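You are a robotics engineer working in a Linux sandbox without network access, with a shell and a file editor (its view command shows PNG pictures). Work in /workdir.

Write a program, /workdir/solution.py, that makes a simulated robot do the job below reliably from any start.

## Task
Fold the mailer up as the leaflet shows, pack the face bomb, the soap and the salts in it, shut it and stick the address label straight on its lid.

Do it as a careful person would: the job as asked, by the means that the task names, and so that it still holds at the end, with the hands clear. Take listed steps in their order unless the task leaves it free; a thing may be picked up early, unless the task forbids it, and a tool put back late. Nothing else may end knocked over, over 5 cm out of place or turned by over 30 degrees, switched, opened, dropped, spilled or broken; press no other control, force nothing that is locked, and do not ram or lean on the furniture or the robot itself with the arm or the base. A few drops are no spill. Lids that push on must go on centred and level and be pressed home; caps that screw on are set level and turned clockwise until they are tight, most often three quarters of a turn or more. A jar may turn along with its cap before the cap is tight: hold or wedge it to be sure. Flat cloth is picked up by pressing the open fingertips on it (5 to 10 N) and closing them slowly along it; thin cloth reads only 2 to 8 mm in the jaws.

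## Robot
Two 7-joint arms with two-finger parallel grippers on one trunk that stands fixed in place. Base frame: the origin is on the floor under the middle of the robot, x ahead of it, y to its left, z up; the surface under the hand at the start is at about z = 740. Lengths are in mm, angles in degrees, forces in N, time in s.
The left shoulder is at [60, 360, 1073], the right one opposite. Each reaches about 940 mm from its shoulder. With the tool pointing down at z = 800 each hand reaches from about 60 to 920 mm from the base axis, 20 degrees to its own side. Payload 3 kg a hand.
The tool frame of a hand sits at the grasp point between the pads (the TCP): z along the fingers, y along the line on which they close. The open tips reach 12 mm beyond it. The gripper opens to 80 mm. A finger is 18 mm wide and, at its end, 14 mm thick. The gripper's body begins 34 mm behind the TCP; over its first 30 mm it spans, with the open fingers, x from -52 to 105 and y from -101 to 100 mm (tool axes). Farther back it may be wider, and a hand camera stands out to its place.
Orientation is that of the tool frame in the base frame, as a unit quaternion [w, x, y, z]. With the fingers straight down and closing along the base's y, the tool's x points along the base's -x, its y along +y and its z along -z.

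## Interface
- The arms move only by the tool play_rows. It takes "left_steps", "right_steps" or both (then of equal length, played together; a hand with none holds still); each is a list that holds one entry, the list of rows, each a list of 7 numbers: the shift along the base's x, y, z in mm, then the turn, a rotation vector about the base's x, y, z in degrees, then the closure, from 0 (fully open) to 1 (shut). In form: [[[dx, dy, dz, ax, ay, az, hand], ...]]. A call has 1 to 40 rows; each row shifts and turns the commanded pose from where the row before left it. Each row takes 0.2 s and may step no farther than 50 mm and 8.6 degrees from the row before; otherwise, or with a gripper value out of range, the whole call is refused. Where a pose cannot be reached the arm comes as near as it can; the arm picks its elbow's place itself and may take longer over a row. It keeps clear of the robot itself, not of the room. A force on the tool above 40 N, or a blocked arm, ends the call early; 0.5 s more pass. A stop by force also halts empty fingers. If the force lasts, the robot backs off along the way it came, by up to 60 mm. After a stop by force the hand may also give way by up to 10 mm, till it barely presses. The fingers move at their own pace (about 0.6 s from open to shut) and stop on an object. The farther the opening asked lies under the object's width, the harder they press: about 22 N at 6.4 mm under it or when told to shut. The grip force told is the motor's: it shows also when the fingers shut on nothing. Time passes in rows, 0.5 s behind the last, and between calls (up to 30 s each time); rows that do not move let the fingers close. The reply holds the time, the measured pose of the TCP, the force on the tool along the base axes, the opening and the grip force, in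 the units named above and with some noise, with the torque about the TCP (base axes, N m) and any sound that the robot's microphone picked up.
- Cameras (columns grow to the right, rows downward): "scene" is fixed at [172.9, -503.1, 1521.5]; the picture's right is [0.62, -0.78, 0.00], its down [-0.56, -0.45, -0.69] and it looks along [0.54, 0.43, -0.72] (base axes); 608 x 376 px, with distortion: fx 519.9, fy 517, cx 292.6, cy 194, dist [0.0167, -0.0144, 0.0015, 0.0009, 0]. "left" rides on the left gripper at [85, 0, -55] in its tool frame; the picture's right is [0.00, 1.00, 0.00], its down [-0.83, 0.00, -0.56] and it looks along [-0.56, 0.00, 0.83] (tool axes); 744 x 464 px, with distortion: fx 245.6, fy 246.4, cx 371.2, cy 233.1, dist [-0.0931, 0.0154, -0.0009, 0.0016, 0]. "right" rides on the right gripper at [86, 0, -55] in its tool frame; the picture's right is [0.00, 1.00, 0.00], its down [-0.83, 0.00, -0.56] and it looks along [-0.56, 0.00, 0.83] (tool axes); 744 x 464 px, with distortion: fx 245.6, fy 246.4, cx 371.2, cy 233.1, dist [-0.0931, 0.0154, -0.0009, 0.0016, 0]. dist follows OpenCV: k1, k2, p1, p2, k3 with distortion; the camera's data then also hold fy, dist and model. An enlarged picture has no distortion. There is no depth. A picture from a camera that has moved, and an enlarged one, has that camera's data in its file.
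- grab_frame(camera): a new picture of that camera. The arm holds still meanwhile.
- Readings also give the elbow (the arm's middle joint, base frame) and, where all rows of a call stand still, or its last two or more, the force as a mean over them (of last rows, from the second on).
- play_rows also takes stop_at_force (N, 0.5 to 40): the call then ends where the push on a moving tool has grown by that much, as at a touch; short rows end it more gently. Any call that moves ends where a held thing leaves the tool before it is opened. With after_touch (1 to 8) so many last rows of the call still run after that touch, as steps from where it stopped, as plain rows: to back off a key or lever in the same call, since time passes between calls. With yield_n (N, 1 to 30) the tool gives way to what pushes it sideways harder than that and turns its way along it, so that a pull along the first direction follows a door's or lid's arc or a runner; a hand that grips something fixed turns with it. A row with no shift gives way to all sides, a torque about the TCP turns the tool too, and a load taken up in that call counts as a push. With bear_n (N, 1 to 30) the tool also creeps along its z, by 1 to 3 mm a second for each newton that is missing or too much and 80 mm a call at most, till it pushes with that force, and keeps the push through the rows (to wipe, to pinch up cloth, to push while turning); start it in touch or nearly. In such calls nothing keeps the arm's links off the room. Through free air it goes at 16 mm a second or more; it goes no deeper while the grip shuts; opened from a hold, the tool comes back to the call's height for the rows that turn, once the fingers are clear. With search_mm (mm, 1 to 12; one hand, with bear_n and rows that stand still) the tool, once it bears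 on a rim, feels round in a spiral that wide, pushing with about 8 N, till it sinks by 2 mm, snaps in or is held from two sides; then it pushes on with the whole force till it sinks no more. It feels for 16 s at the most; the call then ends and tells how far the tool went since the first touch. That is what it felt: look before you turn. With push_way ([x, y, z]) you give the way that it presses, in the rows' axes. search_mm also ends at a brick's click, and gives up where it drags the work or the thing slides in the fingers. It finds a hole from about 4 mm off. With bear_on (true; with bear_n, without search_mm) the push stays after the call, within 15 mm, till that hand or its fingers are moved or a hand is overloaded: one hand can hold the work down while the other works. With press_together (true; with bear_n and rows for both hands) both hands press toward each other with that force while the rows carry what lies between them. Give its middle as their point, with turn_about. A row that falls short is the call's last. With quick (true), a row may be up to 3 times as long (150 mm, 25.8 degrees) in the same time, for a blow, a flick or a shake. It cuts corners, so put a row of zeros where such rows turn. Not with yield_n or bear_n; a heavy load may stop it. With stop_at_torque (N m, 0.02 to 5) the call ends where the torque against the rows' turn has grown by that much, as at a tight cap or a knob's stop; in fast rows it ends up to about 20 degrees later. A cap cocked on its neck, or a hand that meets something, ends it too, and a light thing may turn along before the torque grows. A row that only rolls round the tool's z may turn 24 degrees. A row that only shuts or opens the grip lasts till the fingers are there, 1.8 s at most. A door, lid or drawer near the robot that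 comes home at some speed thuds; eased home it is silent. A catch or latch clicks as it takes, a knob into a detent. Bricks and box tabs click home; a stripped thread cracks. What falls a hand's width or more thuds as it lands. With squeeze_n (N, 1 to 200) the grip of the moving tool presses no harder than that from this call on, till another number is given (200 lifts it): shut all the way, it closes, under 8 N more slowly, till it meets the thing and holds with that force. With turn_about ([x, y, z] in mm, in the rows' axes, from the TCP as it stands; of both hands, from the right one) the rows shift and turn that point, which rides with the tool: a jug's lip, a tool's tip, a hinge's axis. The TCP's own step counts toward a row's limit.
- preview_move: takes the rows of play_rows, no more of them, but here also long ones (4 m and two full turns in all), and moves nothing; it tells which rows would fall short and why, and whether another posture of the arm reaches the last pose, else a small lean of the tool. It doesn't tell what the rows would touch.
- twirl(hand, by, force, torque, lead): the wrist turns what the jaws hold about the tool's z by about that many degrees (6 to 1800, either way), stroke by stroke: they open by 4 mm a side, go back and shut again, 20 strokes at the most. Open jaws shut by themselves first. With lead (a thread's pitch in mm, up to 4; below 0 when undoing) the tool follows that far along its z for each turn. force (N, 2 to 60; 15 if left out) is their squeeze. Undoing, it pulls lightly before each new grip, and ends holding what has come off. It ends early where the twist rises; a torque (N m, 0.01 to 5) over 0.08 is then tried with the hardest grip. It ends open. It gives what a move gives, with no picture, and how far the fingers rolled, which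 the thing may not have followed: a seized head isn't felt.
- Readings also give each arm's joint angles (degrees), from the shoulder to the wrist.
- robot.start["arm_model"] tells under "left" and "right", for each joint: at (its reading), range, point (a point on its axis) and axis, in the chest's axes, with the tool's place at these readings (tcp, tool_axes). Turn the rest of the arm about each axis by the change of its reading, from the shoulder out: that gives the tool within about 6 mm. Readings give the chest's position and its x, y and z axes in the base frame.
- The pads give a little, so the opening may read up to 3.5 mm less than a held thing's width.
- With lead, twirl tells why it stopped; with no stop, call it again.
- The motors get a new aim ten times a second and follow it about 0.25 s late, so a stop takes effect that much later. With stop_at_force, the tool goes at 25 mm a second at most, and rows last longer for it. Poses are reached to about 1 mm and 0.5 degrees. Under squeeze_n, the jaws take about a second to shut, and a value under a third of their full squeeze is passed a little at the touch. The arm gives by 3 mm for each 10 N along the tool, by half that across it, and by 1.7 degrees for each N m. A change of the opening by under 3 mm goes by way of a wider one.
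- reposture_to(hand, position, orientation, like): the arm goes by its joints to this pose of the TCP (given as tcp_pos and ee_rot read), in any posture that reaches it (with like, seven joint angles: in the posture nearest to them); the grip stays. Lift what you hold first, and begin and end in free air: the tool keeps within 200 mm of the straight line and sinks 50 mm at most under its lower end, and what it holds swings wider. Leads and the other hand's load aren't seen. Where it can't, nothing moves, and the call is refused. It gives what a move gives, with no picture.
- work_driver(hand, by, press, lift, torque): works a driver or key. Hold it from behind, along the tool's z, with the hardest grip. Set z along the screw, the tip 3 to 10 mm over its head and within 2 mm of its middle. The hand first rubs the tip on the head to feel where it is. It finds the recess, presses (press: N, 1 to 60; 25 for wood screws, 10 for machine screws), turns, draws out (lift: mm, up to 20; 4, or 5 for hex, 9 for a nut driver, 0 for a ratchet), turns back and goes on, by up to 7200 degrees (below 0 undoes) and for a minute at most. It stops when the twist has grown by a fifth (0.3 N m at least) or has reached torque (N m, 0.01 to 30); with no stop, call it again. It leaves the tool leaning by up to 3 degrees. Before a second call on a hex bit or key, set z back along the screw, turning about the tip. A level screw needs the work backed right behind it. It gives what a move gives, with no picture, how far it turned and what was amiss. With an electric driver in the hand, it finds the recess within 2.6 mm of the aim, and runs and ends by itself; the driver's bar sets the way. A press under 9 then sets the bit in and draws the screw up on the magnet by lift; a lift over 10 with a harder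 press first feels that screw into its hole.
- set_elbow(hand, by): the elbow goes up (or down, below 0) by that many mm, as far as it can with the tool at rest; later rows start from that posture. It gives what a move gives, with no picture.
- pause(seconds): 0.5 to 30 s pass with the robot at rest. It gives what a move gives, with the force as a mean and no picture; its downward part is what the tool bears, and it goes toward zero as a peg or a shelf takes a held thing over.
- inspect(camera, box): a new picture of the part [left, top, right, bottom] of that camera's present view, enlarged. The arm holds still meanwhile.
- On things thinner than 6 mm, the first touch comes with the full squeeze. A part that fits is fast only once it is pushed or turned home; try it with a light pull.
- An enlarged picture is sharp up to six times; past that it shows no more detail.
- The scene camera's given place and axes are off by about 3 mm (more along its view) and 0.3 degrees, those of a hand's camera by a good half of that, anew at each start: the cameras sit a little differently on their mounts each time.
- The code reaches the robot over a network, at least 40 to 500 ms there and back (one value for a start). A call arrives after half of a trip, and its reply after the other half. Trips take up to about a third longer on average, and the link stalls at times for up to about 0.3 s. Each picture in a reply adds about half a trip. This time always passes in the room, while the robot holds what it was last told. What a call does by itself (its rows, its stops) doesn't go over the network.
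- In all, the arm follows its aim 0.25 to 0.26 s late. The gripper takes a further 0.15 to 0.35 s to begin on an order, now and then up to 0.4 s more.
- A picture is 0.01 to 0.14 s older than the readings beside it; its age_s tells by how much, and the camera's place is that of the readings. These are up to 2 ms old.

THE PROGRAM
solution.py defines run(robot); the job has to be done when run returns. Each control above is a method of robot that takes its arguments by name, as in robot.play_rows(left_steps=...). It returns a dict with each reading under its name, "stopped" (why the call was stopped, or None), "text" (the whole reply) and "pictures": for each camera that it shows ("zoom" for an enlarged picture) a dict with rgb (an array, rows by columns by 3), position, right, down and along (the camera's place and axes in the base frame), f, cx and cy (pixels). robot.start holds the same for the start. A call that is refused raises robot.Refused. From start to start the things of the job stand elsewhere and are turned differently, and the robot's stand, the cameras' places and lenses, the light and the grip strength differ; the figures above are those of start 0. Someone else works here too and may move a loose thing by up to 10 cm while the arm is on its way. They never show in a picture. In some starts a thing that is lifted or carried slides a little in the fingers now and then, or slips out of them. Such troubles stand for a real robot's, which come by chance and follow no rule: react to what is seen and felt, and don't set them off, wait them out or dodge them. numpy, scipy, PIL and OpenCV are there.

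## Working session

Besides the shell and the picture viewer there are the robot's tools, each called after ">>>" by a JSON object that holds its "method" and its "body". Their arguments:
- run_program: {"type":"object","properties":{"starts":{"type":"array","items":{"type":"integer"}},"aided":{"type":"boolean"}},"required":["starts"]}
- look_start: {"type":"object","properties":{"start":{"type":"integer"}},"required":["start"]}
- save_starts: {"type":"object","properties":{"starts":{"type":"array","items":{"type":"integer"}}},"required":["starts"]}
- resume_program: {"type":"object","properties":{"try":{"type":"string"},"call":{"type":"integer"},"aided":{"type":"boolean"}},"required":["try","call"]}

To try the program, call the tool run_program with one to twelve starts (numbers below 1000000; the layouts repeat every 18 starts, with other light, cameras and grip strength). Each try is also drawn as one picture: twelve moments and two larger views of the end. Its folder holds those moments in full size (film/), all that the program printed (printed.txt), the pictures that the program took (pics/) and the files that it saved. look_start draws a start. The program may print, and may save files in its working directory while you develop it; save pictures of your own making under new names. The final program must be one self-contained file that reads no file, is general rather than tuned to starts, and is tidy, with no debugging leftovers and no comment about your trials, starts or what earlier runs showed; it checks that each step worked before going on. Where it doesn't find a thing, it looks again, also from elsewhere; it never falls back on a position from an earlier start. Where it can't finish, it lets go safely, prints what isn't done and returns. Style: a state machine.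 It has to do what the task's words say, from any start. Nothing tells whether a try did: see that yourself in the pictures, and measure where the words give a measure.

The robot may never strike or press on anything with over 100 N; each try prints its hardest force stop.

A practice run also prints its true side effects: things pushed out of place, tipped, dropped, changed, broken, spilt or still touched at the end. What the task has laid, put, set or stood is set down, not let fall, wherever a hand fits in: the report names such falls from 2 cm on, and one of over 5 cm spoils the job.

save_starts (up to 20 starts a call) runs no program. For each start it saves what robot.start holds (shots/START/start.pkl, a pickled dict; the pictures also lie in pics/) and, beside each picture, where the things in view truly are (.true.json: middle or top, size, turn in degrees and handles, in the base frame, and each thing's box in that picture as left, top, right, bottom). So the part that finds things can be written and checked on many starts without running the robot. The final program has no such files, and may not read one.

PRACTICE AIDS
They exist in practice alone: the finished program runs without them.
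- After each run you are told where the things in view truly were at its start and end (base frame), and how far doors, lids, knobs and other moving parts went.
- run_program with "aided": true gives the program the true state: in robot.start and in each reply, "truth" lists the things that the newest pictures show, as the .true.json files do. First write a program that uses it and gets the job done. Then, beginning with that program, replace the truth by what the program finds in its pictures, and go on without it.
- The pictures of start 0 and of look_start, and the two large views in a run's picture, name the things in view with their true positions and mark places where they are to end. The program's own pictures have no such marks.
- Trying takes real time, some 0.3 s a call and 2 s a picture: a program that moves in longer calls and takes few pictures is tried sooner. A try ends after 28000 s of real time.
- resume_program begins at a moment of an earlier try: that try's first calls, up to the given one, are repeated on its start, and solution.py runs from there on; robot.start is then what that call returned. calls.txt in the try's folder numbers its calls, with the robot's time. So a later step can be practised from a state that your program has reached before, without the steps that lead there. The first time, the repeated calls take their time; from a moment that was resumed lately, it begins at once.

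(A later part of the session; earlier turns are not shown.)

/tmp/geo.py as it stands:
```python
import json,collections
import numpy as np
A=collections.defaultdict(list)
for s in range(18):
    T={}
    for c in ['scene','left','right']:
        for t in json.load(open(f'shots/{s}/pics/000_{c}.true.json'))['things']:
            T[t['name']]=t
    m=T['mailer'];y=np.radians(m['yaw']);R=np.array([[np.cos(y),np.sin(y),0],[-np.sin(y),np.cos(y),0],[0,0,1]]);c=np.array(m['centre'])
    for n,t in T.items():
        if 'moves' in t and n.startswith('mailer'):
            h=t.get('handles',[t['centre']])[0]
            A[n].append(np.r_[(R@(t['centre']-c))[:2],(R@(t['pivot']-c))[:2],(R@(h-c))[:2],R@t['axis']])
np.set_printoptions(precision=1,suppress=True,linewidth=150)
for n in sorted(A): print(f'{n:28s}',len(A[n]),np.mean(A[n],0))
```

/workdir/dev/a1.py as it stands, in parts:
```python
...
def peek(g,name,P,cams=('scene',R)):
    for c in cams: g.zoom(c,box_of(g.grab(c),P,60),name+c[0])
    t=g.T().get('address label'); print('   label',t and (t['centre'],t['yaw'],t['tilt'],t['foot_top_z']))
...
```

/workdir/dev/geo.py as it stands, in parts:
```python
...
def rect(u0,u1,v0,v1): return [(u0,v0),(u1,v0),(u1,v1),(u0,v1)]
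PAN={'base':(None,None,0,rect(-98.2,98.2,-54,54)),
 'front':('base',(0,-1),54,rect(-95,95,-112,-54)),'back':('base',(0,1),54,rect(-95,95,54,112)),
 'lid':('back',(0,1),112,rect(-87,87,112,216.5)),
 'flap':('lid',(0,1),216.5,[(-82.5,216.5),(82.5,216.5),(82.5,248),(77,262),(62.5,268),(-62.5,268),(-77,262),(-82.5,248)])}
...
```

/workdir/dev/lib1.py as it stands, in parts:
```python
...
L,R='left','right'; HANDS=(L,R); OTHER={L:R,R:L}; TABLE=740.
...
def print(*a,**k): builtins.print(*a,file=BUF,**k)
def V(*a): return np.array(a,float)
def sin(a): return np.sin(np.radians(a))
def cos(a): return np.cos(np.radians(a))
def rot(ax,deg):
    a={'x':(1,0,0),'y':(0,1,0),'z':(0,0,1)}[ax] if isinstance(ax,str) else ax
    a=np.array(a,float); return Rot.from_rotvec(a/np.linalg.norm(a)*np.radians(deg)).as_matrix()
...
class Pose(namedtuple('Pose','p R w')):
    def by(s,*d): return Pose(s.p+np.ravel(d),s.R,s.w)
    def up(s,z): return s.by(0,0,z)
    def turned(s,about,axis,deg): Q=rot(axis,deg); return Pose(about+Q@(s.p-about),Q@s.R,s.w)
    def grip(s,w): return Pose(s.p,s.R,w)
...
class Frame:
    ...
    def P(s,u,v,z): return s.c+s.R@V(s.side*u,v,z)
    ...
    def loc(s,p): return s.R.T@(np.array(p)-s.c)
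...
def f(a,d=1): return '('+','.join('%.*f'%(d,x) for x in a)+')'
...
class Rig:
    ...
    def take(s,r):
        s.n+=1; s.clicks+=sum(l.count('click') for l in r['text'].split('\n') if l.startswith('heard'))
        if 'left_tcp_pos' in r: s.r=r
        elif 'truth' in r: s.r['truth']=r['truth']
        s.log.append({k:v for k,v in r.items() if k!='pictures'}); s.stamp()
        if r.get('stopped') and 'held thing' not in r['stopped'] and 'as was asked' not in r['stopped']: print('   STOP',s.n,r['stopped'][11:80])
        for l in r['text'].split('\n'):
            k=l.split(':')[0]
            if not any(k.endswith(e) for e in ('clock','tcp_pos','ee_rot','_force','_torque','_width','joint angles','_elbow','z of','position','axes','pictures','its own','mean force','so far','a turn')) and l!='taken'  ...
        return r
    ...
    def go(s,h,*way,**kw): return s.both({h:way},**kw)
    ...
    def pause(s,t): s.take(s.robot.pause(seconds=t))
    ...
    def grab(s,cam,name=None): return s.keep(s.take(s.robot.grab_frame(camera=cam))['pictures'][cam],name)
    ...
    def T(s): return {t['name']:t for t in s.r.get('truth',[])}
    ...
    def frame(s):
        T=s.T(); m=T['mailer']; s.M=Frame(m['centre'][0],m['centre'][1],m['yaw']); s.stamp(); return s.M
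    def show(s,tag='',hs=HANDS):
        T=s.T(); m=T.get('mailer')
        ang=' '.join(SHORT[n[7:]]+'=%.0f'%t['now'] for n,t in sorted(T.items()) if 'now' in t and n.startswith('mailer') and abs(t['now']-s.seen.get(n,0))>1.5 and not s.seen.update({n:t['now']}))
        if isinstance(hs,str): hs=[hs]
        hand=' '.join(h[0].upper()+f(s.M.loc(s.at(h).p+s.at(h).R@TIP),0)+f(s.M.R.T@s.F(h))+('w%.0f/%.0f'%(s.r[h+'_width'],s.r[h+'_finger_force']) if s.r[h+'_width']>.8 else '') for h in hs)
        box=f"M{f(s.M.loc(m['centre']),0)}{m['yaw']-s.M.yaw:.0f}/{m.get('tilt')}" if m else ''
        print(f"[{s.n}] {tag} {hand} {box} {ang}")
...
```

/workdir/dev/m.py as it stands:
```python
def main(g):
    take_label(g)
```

View /workdir/pics/m.png

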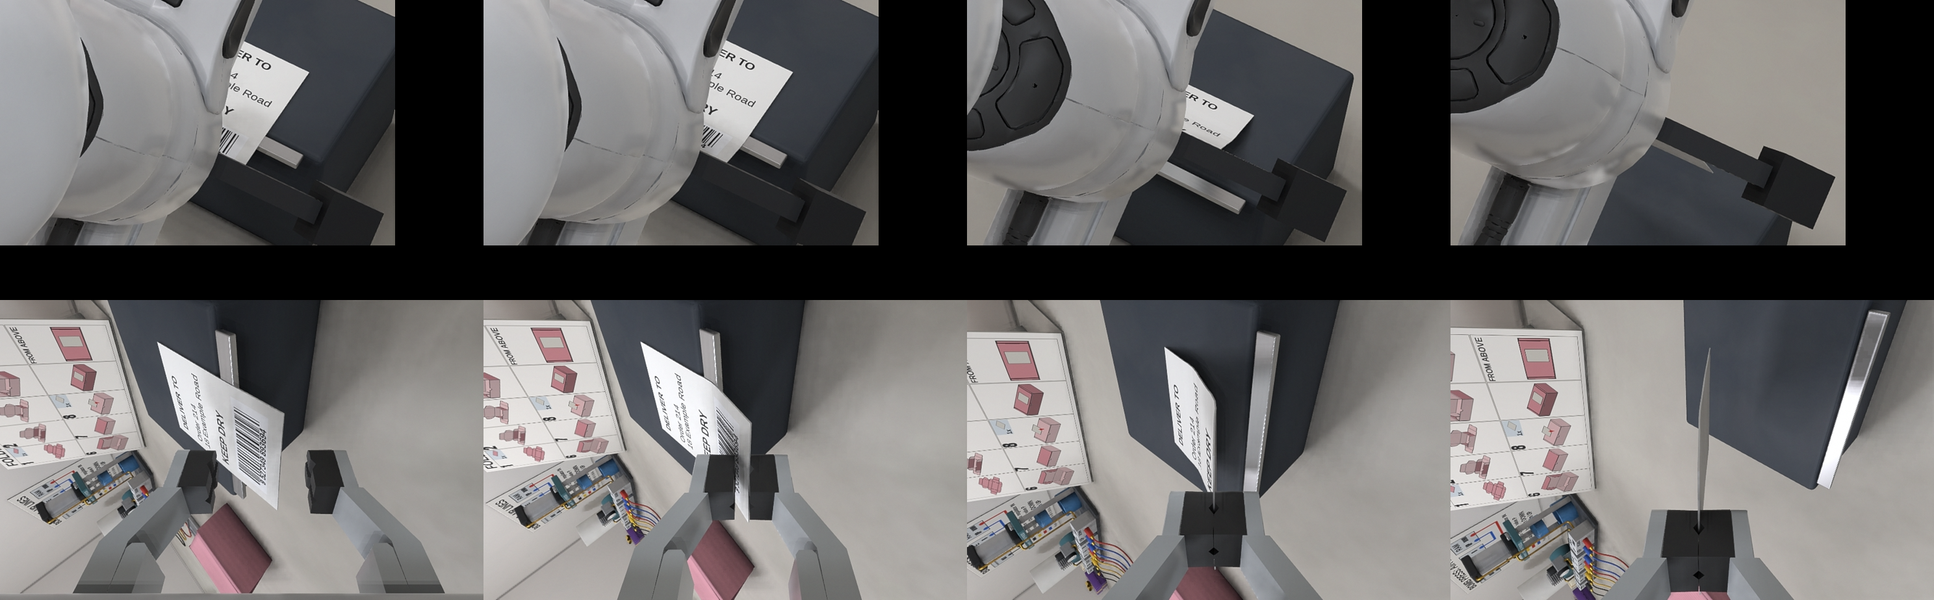

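```bash
cd /workdir/dev
cat >> a1.py <<'E'
def lay_label(g):
    M=g.M; g.go(R,M(60,-20,170,0,0,-42)); g.grab(R); M=g.frame(); print(g.r['right_joint angles'])
    def at(v,z,w=0,roll=-42): return M(0,2+v,62+z,0,0,roll,w)
    def where():
        t=g.T().get('address label'); print('      ',t and f(g.frame().loc(t['centre'])))
    g.go(R,at(-3,70),20,at(-3,54),rest=2); g.show('touch',R); peek(g,'a',M.P(0,10,70),[R]); where()
    g.go(R,20,at(-12,44),at(-19,33),at(-24,22),at(-27.5,13),rest=2); g.show('down',R); peek(g,'b',M.P(0,0,62),[R]); where()
    g.go(R,at(-27.5,13).by(at(0,0).R@V(0,-6,0)).grip(12),v=30,rest=4); g.show('open',R); peek(g,'c',M.P(0,0,62),[R]); where()
    for k in range(3): g.go(R,10,g.aim[R].by(M.R@V(0,-7,0)),rest=2); g.show('away',R)
    peek(g,'d',M.P(0,0,62),[R]); where()
    g.go(R,40,g.aim[R].by(M.R@V(0,-10,40))); peek(g,'e',M.P(0,0,62),[R]); where()
E
echo 'def main(g):
    lay_label(g)' > m.py
./mk lib1.py f1.py p1.py l1.py a1.py m.py @61:237
```

```text
061_start17 237 None
```

>>> {"method": "resume_program", "body": {"try": "061_start17", "call": 237, "aided": true}}

```text
start 17: the program ran to its end; ended at 599 s after 19 calls; force stops 0; side effects: none; picture: runs/062_start17/film.png
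truly, at the start (base frame, mm): mailer middle [548.0, -18.0, 741.0], turned -97.0 degrees; face bomb middle [472.0, 265.0, 756.0], turned -139.0 degrees; mailer inside top [552.0, -18.0, 743.0], turned -97.0 degrees; soap middle [556.0, 278.0, 754.0], turned -81.0 degrees; salts middle [640.0, 292.0, 755.0], turned -81.0 degrees; address label middle [600.0, -459.0, 815.0], turned -70.0 degrees; mailer right wall top middle [530.0, -177.0, 741.0], turned to 0.0 degrees (shut 90.0, open 0.0); mailer right inner wall middle [526.0, -208.0, 741.0], turned to 0.0 degrees (shut 90.0, open 0.0); mailer right outer wall middle [533.0, -144.0, 741.0], turned to -0.0 degrees (shut 90.0, open 0.0); mailer right front ear middle [453.0, -126.0, 741.0], turned to -0.0 degrees (shut 90.0, open 0.0); mailer right back ear middle [616.0, -145.0, 741.0], turned to 0.0 degrees (shut 90.0, open 0.0); mailer right lid wing middle [700.0, -144.0, 741.0], turned to 0.0 degrees (shut 90.0, open 0.0); mailer front wall middle [466.0, -8.0, 741.0], turned to 0.0 degrees (shut 90.0, open 0.0); mailer back wall middle [631.0, -27.0, 741.0], turned to -0.0 degrees (shut 90.0, open 0.0); order pan middle [556.0, 278.0, 745.0], turned -81.0 degrees; mailer lid middle [712.0, -37.0, 741.0], turned to -0.0 degrees (shut 90.0, open 0.0)
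truly, at the end (base frame, mm): mailer middle [500.0, -18.0, 741.0], turned -101.0 degrees; mailer inside top [504.0, -19.0, 743.0], turned -101.0 degrees; address label middle [504.0, -20.0, 800.0], turned -101.0 degrees; mailer lid middle [501.0, -18.0, 799.0], turned to 89.8 degrees (shut 90.0, open 0.0); mailer tuck flap middle [450.0, -8.0, 772.0], turned to 89.5 degrees (shut 90.0, open 0.0); mailer front wall middle [445.0, -7.0, 770.0], turned to 84.6 degrees (shut 90.0, open 0.0); mailer back wall middle [553.0, -28.0, 771.0], turned to 91.3 degrees (shut 90.0, open 0.0); mailer right wall top middle [482.0, -111.0, 800.0], turned to 79.0 degrees (shut 90.0, open 0.0); mailer left wall top middle [519.0, 76.0, 800.0], turned to 88.6 degrees (shut 90.0, open 0.0); mailer right lid wing middle [484.0, -103.0, 777.0], turned to 92.1 degrees (shut 90.0, open 0.0); mailer right inner wall middle [483.0, -108.0, 772.0], turned to 100.2 degrees (shut 90.0, open 0.0); mailer left inner wall middle [518.0, 72.0, 771.0], turned to 90.7 degrees (shut 90.0, open 0.0); mailer right front ear middle [450.0, -105.0, 771.0], turned to 89.4 degrees (shut 90.0, open 0.0); mailer right outer wall middle [482.0, -115.0, 771.0], turned to 89.6 degrees (shut 90.0, open 0.0); mailer left front ear middle [486.0, 82.0, 771.0], turned to 89.4 degrees (shut 90.0, open 0.0); mailer left outer wall middle [519.0, 79.0, 771.0], turned to 89.5 degrees (shut 90.0, open 0.0)
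truly, parts that move: mailer right wall top turns from 90 (shut) to 0 (open) degrees: 0 at the start, 0 to 79 on the way, 79 at the end; mailer right inner wall turns from 90 (shut) to 0 (open) degrees: 0 at the start, 0 to 100.2 on the way, 100.2 at the end; mailer right outer wall turns from 90 (shut) to 0 (open) degrees: -0 at the start, -0 to 89.6 on the way, 89.6 at the end; mailer right front ear turns from 90 (shut) to 0 (open) degrees: -0 at the start, -0 to 89.5 on the way, 89.4 at the end; mailer right back ear turns from 90 (shut) to 0 (open) degrees: 0 at the start, 0 to 0 on the way, 0 at the end; mailer right lid wing turns from 90 (shut) to 0 (open) degrees: 0 at the start, 0 to 92.2 on the way, 92.1 at the end; mailer front wall turns from 90 (shut) to 0 (open) degrees: 0 at the start, 0 to 84.6 on the way, 84.6 at the end; mailer back wall turns from 90 (shut) to 0 (open) degrees: -0 at the start, -0 to 91.3 on the way, 91.3 at the end
```

```bash
cd /workdir; ./last 3 .75 ar br cr dr er
```

```text
/workdir/runs/062_start17
[50.5, 22.0, 0.8, 131.1, 87.8, -32.8, -132.7]
[240] touch R(1,-3,116)(-0.6,0.0,0.5) M(0,0,1)0/0 B=91 F=85 feL=89 iL=91 oL=90 tL=89 lid=88 feR=90 iR=100 wgR=92 oR=90 tR=79 flap=91
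   label ([573.0, -24.0, 831.0], -93.0, 49, [801.0, 862.0])
       (2.0,19.1,91.0)
[243] down R(1,-26,75)(0.2,0.6,1.8) M(-1,-3,1)0/0 lid=90
   label ([559.0, -22.0, 810.0], -93.0, 1, [800.0, 820.0])
       (1.6,8.1,70.0)
[246] open R(1,-19,79)(0.3,-0.1,0.1)w12/0 M(-0,3,1)0/0 flap=90
   label ([560.0, -22.0, 810.0], -93.0, 6, [800.0, 820.0])
       (1.7,6.1,70.0)
[249] away R(2,-29,79)(0.3,0.3,0.1)w12/0 M(0,-5,1)0/0 
[250] away R(2,-36,78)(0.2,0.4,0.2)w12/0 M(2,-12,1)-1/0 
[251] away R(1,-43,78)(-0.6,0.2,-0.2)w12/0 M(1,-19,1)-2/0 
   label ([540.0, -22.0, 810.0], -95.0, 19, [800.0, 820.0])
       (1.6,5.2,70.0)
   label ([504.0, -20.0, 800.0], -101.0, 1, [799.0, 801.0])
       (1.2,4.3,60.0)
```

View /workdir/pics/m.png

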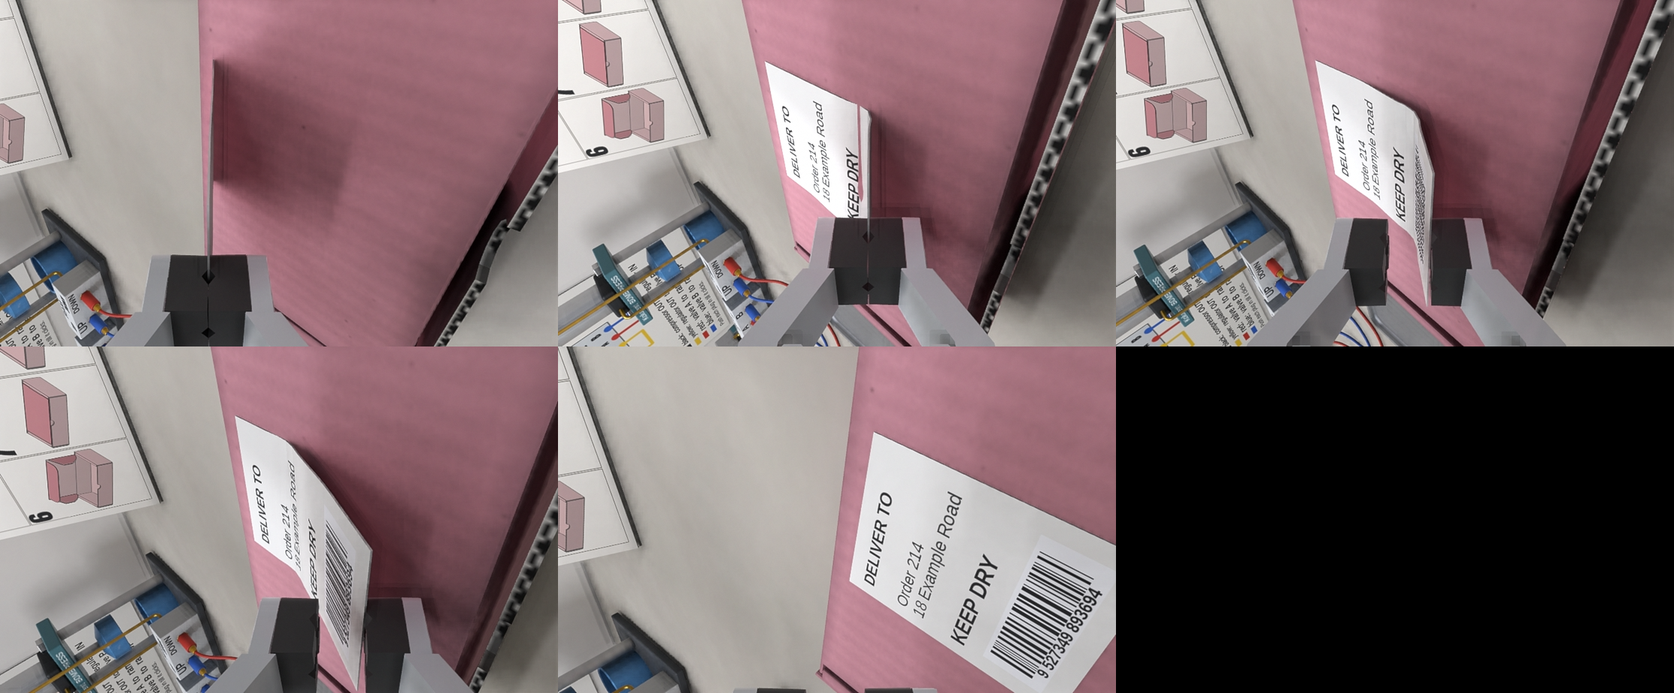

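```bash
cd /workdir
cat runs/019_start2/out.txt | cut -c1-200 | head -60; sed -n '/^def main/,$p' runs/019_start2/solution.py | head -50
```

```text
[3] press 6s L(-267.4,-37.1,289.8) F(-0.1,0.0,-0.0) R(0.4,0.8,15.2) F(-0.8,-0.7,7.5) M(587,-70,741) -89 0|
[4] drag20 8s L(-267.3,-37.0,289.8) F(-0.4,-0.5,0.1) R(0.9,-27.4,15.2) F(2.7,-1.6,8.7) M(577,-70,741) -88 0|
[5] twist 10s L(-267.3,-37.1,289.8) F(-0.1,1.0,0.7) R(1.4,-28.2,15.2) F(-0.6,-0.6,9.1) M(577,-70,741) -90 0|
[6] back 14s L(-267.3,-37.2,289.9) F(-0.3,0.2,-0.1) R(1.1,-0.3,15.3) F(-3.1,0.3,11.1) M(590,-69,741) -88 0|
[7] press 17s L(-267.4,-37.0,289.8) F(-0.2,-0.1,0.1) R(0.7,0.9,15.3) F(-1.1,1.9,6.1) M(590,-69,741) -88 0|
[8] drag40 18s L(-267.4,-37.0,289.7) F(-0.2,0.2,-0.4) R(0.8,-29.0,15.0) F(1.2,-1.0,5.9) M(578,-69,741) -88 0|
[9] twist 19s L(-267.3,-37.1,289.8) F(-0.2,-0.3,0.9) R(0.3,-28.8,15.0) F(-0.1,-0.6,7.7) M(578,-69,741) -89 0|
   STOP 10 stopped in row 8 (right hand): the force on the tool passed its limit at 40 N (the readings are from after the stop); the commanded pose is now the measured one
[10] back 22s L(-267.4,-36.9,289.7) F(0.5,-0.7,-0.4) R(1.0,-9.3,15.3) F(-1.9,0.6,3.0) M(588,-69,741) -88 0|
[11] press 24s L(-267.3,-37.0,289.8) F(0.1,-0.1,-0.3) R(-0.8,1.6,15.1) F(-1.3,-2.5,6.9) M(588,-69,741) -88 0|
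[12] drag80 25s L(-267.3,-36.9,289.7) F(-0.2,0.9,0.1) R(-1.1,-28.5,15.2) F(2.3,-0.5,7.4) M(579,-69,741) -88 0|
[13] twist 26s L(-267.3,-37.0,289.8) F(-0.5,0.2,0.6) R(-1.5,-28.9,15.1) F(0.5,-1.2,7.1) M(579,-68,741) -89 0|
   STOP 14 stopped in row 4 (right hand): the force on the tool passed its limit at 40 N (the readings are from after the stop); the commanded pose is now the measured one
[14] back 28s L(-267.3,-36.9,289.8) F(-0.8,0.3,-0.7) R(-1.1,-21.0,15.4) F(0.0,0.1,1.9) M(583,-70,741) -88 0|
[15] press 30s L(-267.3,-37.2,289.9) F(0.2,-0.1,0.3) R(-0.4,1.4,15.1) F(-1.3,-3.2,12.5) M(583,-70,741) -88 0|
[16] drag20 32s L(-267.4,-37.1,289.8) F(-0.6,0.2,0.7) R(-0.6,-25.2,15.3) F(3.0,-2.0,13.5) M(570,-69,741) -88 0|
[17] twist 34s L(-267.3,-37.1,289.9) F(0.0,0.5,0.4) R(-0.9,-27.7,15.1) F(-0.8,-2.6,13.3) M(569,-68,741) -90 0|
   STOP 18 stopped in row 13 (right hand): the force on the tool passed its limit at 40 N (the readings are from after the stop); the commanded pose is now the measured one
[18] back 37s L(-267.4,-36.9,289.7) F(0.1,0.1,0.8) R(-1.0,-18.9,15.4) F(-0.7,0.8,0.9) M(574,-71,741) -89 0|
[19] press 40s L(-267.3,-37.2,289.9) F(0.0,0.1,-0.1) R(-0.8,0.8,15.3) F(-4.5,-2.7,13.4) M(575,-70,741) -89 0|
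[20] drag40 42s L(-267.3,-37.1,289.8) F(0.3,-0.5,0.7) R(-0.8,-26.6,15.2) F(2.9,-0.2,12.0) M(561,-70,741) -89 0|
[21] twist 43s L(-267.3,-37.1,289.9) F(0.6,-1.2,-0.8) R(-1.0,-28.0,15.0) F(1.1,-2.2,11.7) M(560,-70,741) -90 0|
   STOP 22 stopped in row 6 (right hand): the force on the tool passed its limit at 40 N (the readings are from after the stop); the commanded pose is now the measured one
[22] back 44s L(-267.4,-36.9,289.7) F(0.5,-0.2,0.8) R(-2.3,-25.9,15.4) F(0.2,-0.4,1.8) M(561,-72,741) -89 0|
[24] hold 49s L(-268.8,-11.4,290.0) F(-0.0,0.1,0.3) R(69.4,0.1,17.1) F(-9.1,-1.5,28.4) M(562,-72,741) -89 0|
[25] tip 53s L(-69.7,-0.5,15.2) F(-2.5,3.1,6.2) R(69.4,0.3,17.1) F(-7.8,-1.6,27.6) M(562,-72,741) -89 0|
[26]  out 55s L(-87.2,-0.5,15.3) F(-0.2,-3.3,4.6) R(69.4,0.4,17.1) F(-6.6,-0.1,27.6) M(562,-72,741) -89 0|
[27]  creep 57s L(-87.7,-0.4,15.3) F(-1.0,-3.4,4.8) R(69.4,0.5,17.1) F(-5.8,0.4,27.3) M(562,-72,741) -89 0|
[28]  in 59s L(-70.9,0.8,15.2) F(1.4,5.2,7.2) R(69.7,0.6,17.1) F(-5.1,-0.4,25.9) M(562,-72,741) -89 0|
[30] hold 64s L(-68.9,0.5,59.7) F(-0.1,-0.4,0.2) R(69.3,-0.2,17.2) F(-8.7,-2.0,28.4) M(562,-72,741) -89 0|
[31] side edge 67s L(-69.0,0.2,17.8) F(-2.4,-0.0,7.9) R(69.2,-0.0,17.2) F(-8.9,-1.9,30.6) M(562,-72,741) -89 0|
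[32]  out 68s L(-87.5,1.1,17.9) F(-0.3,-4.2,7.0) R(68.9,0.3,17.2) F(-8.8,-1.2,31.2) M(563,-72,741) -89 0|
[33]  creep 70s L(-87.5,1.1,17.8) F(-0.4,-4.6,7.7) R(68.9,0.3,17.2) F(-8.2,-1.0,30.3) M(563,-72,741) -89 0|
[34]  in 72s L(-70.4,0.3,18.0) F(0.5,5.0,7.7) R(69.9,0.9,17.2) F(-6.3,-3.1,30.1) M(563,-73,741) -89 0|
[36] hold 76s L(-70.2,-0.2,59.1) F(-0.1,0.1,0.0) R(68.9,0.2,17.0) F(-7.3,1.2,28.0) M(563,-73,741) -89 0|
[37] back edge 79s L(-69.2,-1.1,17.5) F(-4.1,1.8,6.0) R(69.0,0.4,17.0) F(-6.7,1.1,27.9) M(563,-73,741) -89 0|
[38]  out 81s L(-86.2,1.3,18.1) F(-0.5,-6.5,6.6) R(69.0,0.5,17.0) F(-6.7,0.6,28.1) M(563,-73,741) -89 0|
[39]  creep 83s L(-86.3,1.4,18.0) F(-0.8,-6.2,6.1) R(68.9,0.5,17.1) F(-6.5,1.3,27.9) M(563,-73,741) -89 0|
[40]  in 85s L(-72.2,2.1,17.9) F(0.1,5.6,5.8) R(69.0,0.6,17.0) F(-6.8,-0.3,27.8) M(563,-73,741) -89 0|
def main(g):
    g.strict=False
    M=true_frame(g)
    R=M.O(0)
    g.go(right=[(M.P(0,0,100),R,78),(M.P(0,0,20),R)]); g.grab('right')
    for z,v in ((12,20),(12,40),(12,80),(9,20),(9,40)):
        g.go(right=[(M.P(0,0,20),R),(M.P(0,0,z),R,None,6),W]); g.show('press')
        g.go(right=[(M.P(0,-30,z),)],v=v); g.show('drag%d'%v)
        g.go(right=[(None,M.O(-15))],w=v/2); g.show('twist')
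        g.go(right=[(None,M.O(0)),(M.P(0,0,z),)],w=v/2,v=v); g.show('back')
    g.go(right=[(M.P(0,0,30),)]); M=true_frame(g)
    R=M.O(0,20)
    for name,L,w in (('tip',M.O(180),0),('side edge',M.O(180,-25),0),('back edge',M.O(180,0,15),0)):
        g.go(right=[(M.P(70,0,30),R),(M.P(70,0,20),R),(M.P(70,0,7),R,None,7),W]); g.show('hold')
        pts=np.array([[x,y,12.2] for x in(-8.7,8.7) for y in(-14-w/2,14+w/2)])@L.T; z=3.4-pts[:,2].min()
        g.go([(M.P(-70,0,60),L,w),(M.P(-70,0,z+4),),(M.P(-70,0,z-3),None,None,5),W]); g.show(name)
        g.go([(M.P(-90,0,z-3),)],v=15); g.show(' out')
        g.pause(1); g.show(' creep')
        g.go([(M.P(-70,0,z-3),)],v=15); g.show(' in')
        g.go([(M.P(-70,0,60),)])
```

View /workdir/pics/ortho.png

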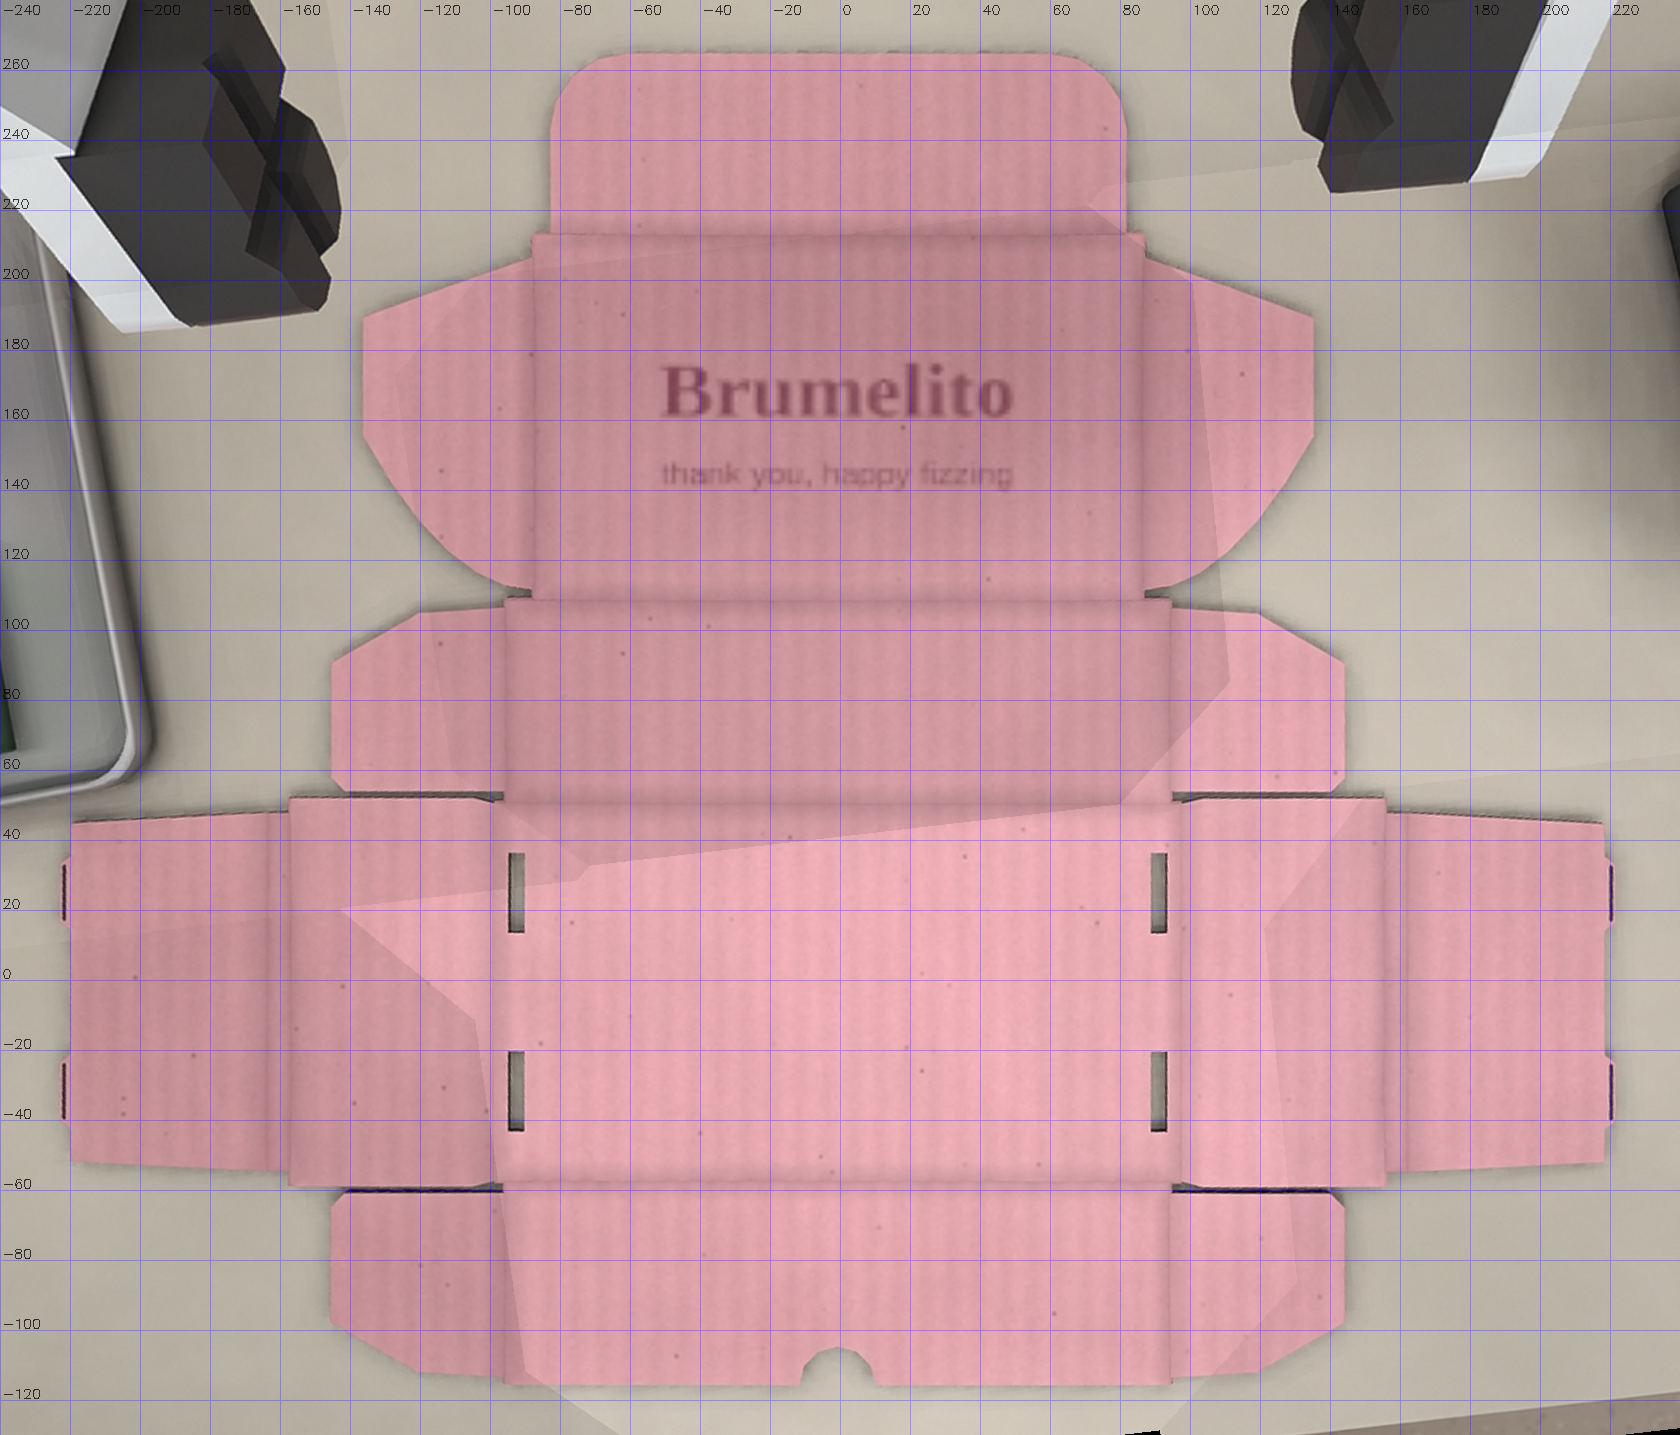

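```bash
cd /workdir/dev; cat > lay.py <<'E'
LAY=[[tuple(map(float,p.split(','))) for p in l.split('|')] for l in """547,-43,-97|755,209,94|653,-374,-83; 658,89,139|617,403,-96|618,-216,-73; 587,-70,-89|749,213,179|622,-423,-57; 588,-59,-57|586,345,157|654,-380,-117; 578,-73,-105|781,278,92|679,-375,-57; 599,-133,-102|667,227,101|693,-411,-75; 495,-125,-81|516,202,-89|633,-490,-119; 611,-170,-7|564,238,79|517,-415,-63; 567,38,-93|490,389,-147|574,-268,-117; 499,41,-56|496,374,18|594,-341,-125; 537,-73,-106|631,293,98|576,-341,-57; 700,146,109|498,439,-168|626,-299,-86; 636,-55,-176|547,247,-172|655,-390,-110; 521,-144,-61|503,248,-17|539,-499,-55; 690,-65,91|594,296,29|636,-426,-115; 611,29,151|507,329,-105|565,-329,-121; 684,9,92|725,290,81|626,-350,-111; 548,-18,-97|556,278,-81|600,-459,-70""".split(';')]
E
python3 - <<'E'
import sys; sys.path.insert(0,'/workdir/dev')
from geo import *; from lay import LAY; import pickle
ims=[]; sc=.28
def px(P): P=np.array(P); return np.c_[(620-P[:,1])*sc,(1150-P[:,0])*sc].astype(np.int32)
def T(c,P): return np.array(P,float)@rot('z',c[2])[:2,:2].T+c[:2]
for i,(m,t,l) in enumerate(LAY):
    s=pickle.load(open(f'/workdir/shots/{i}/start.pkl','rb'))
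    H,W=int(870*sc),int(1270*sc); yy,xx=np.mgrid[:H,:W]; P=np.stack([1150-yy/sc,620-xx/sc,740+0*xx],-1)
    im=np.zeros((H,W,3),np.uint8)
    for cam in('left','right'):
        p=s['pictures'][cam]; q=(P-p['position'])@np.array([p['right'],p['down'],p['along']]).T
        K=np.array([[p['f'],0,p['cx']],[0,p['fy'],p['cy']],[0,0,1]])
        uv=cv2.projectPoints(q.reshape(-1,3),np.zeros(3),np.zeros(3),K,np.array(p['dist']))[0].reshape(H,W,2).astype('f')
        o=cv2.remap(p['rgb'],uv[...,0],uv[...,1],1); k=(P[...,1]>0)==(cam=='left'); im[k]=o[k]
    im=im[...,::-1].copy()
    cv2.polylines(im,[px(T(t,rect(-57,57,-130,130))),px(T(l,rect(-60,60,-17,101))),px(T(l,rect(-30,30,-40,40)))],True,(0,200,0))
    for n in PAN: cv2.polylines(im,[px(T((545,0,-90),PAN[n][3]))],True,(255,0,0))
    cv2.putText(im,str(i),(5,20),0,.6,(0,255,255),2); ims.append(im)
ims+=[ims[0]*0]*2
cv2.imwrite('/workdir/pics/m.png',np.vstack([np.hstack(ims[i:i+5]) for i in range(0,20,5)]))
E
cat > m.py <<'E'
def main(g):
    M=g.frame(); g.go(R,M(130,173,80,13,w=80)); g.grab(R); 
    for sq,inn in((6,0),(15,0),(6,-8)):
        M=g.frame()
        def at(o,z,w=80): return M(118+o*cos(13),170.5+o*sin(13),z,13,w=w)
        g.go(R,at(14,30),30,at(14,5),5,at(14,1.3),20,at(inn*-1,1.3),rest=2); g.show('at',R); print(g.at(R).p[2]-752.2)
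        g.go(R,at(-inn,1.3,0),squeeze_n=sq,rest=3); g.show('shut',R); g.pause(3); g.show('',R); g.grab(R,'g%d%d'%(sq,-inn))
        if g.r['right_width']>40:
            a=at(-inn,5,0); g.go(R,20,a); g.show('up',R)
            g.go(R,*[a.turned(M.P(0,35,0),'z',-d) for d in(10,20,30)],v=60,w=20); g.show('turn',R)
            g.go(R,g.aim[R].by(0,-30,0),v=60); g.show('pull',R)
            g.go(R,a,v=60,w=20); g.show('back',R)
        g.go(R,g.aim[R].grip(80)); g.go(R,g.aim[R].up(60)); g.grab(R)
E
./mk lib1.py m.py
```

```text
(no output)
```

>>> {"method": "run_program", "body": {"starts": [17], "aided": true}}

```text
start 17: the program ran to its end; ended at 50 s after 23 calls; force stops 0; side effects: none; picture: runs/063_start17/film.png
truly, at the start (base frame, mm): mailer middle [548.0, -18.0, 741.0], turned -97.0 degrees; face bomb middle [472.0, 265.0, 756.0], turned -139.0 degrees; mailer inside top [552.0, -18.0, 743.0], turned -97.0 degrees; soap middle [556.0, 278.0, 754.0], turned -81.0 degrees; salts middle [640.0, 292.0, 755.0], turned -81.0 degrees; address label middle [600.0, -459.0, 815.0], turned -70.0 degrees; mailer right wall top middle [530.0, -177.0, 741.0], turned to 0.0 degrees (shut 90.0, open 0.0); mailer right inner wall middle [526.0, -208.0, 741.0], turned to 0.0 degrees (shut 90.0, open 0.0); mailer right outer wall middle [533.0, -144.0, 741.0], turned to -0.0 degrees (shut 90.0, open 0.0); mailer right front ear middle [453.0, -126.0, 741.0], turned to -0.0 degrees (shut 90.0, open 0.0); mailer right back ear middle [616.0, -145.0, 741.0], turned to 0.0 degrees (shut 90.0, open 0.0); mailer right lid wing middle [700.0, -144.0, 741.0], turned to 0.0 degrees (shut 90.0, open 0.0); mailer front wall middle [466.0, -8.0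, 741.0], turned to 0.0 degrees (shut 90.0, open 0.0); mailer back wall middle [631.0, -27.0, 741.0], turned to -0.0 degrees (shut 90.0, open 0.0); order pan middle [556.0, 278.0, 745.0], turned -81.0 degrees; mailer lid middle [712.0, -37.0, 741.0], turned to -0.0 degrees (shut 90.0, open 0.0)
truly, at the end (base frame, mm): mailer middle [465.0, 34.0, 742.0], turned -89.0 degrees; face bomb middle [464.0, 304.0, 756.0], turned -149.0 degrees; mailer inside top [469.0, 35.0, 743.0], turned -89.0 degrees; soap middle [550.0, 303.0, 754.0], turned -91.0 degrees; salts middle [632.0, 306.0, 755.0], turned -93.0 degrees; address label middle [600.0, -459.0, 815.0], turned -70.0 degrees; mailer right lid wing middle [632.0, -72.0, 742.0], turned to -0.0 degrees (shut 90.0, open 0.0); mailer right back ear middle [548.0, -83.0, 742.0], turned to 0.0 degrees (shut 90.0, open 0.0); mailer lid middle [630.0, 36.0, 742.0], turned to 0.0 degrees (shut 90.0, open 0.0); mailer tuck flap middle [708.0, 37.0, 742.0], turned to 0.0 degrees (shut 90.0, open 0.0); mailer back wall middle [549.0, 35.0, 741.0], turned to -0.0 degrees (shut 90.0, open 0.0); mailer right wall top middle [467.0, -125.0, 742.0], turned to 0.0 degrees (shut 90.0, open 0.0); mailer right outer wall middle [467.0, -93.0, 742.0], turned to 0.0 degrees (shut 90.0, open 0.0); mailer right inner wall middle [467.0, -157.0, 742.0], turned to -0.0 degrees (shut 90.0, open 0.0); mailer left lid wing middle [629.0, 144.0, 742.0], turned to 0.0 degrees (shut 90.0, open 0.0); mailer right front ear middle [385.0, -85.0, 742.0], turned to 0.0 degrees (shut 90.0, open 0.0)
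truly, parts that move: mailer right wall top turns from 90 (shut) to 0 (open) degrees: 0 at the start, 0 to 0 on the way, 0 at the end; mailer right inner wall turns from 90 (shut) to 0 (open) degrees: 0 at the start, 0 to 0 on the way, -0 at the end; mailer right outer wall turns from 90 (shut) to 0 (open) degrees: -0 at the start, -0 to -0 on the way, 0 at the end; mailer right front ear turns from 90 (shut) to 0 (open) degrees: -0 at the start, -0 to -0 on the way, 0 at the end; mailer right back ear turns from 90 (shut) to 0 (open) degrees: 0 at the start, 0 to 0 on the way, 0 at the end; mailer right lid wing turns from 90 (shut) to 0 (open) degrees: 0 at the start, 0 to 0 on the way, -0 at the end; mailer front wall turns from 90 (shut) to 0 (open) degrees: 0 at the start, 0 to 0 on the way, 0 at the end; mailer back wall turns from 90 (shut) to 0 (open) degrees: -0 at the start, -0 to -0 on the way, -0 at the end
```

```bash
cd /workdir; ./last
```

```text
/workdir/runs/063_start17
[3] at R(118,171,1)(-0.2,0.2,0.2)w80/0 M(0,0,1)0/0 
1.099999999999909
[4] shut R(118,170,1)(0.3,0.3,0.1)w39/0 M(-17,-12,2)2/0 
[5]  R(118,171,1)(0.2,0.1,0.0) M(-24,-26,2)1/0 
[10] at R(118,171,1)(0.2,0.1,-0.2)w80/0 M(0,0,2)0/0 
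0.8999999999999773
[11] shut R(119,171,1)(0.0,0.2,0.0) M(-12,-33,2)4/0 
[12]  R(119,171,1)(-0.0,0.1,0.2) M(-12,-33,2)4/0 
[17] at R(126,172,1)(0.2,-0.2,0.0)w80/0 M(0,0,2)0/0 
1.099999999999909
[18] shut R(126,172,1)(0.3,-0.0,0.0)w5/0 M(-9,-26,2)3/0 
[19]  R(126,172,1)(-0.1,-0.0,-0.2) M(-9,-28,2)3/0 
```

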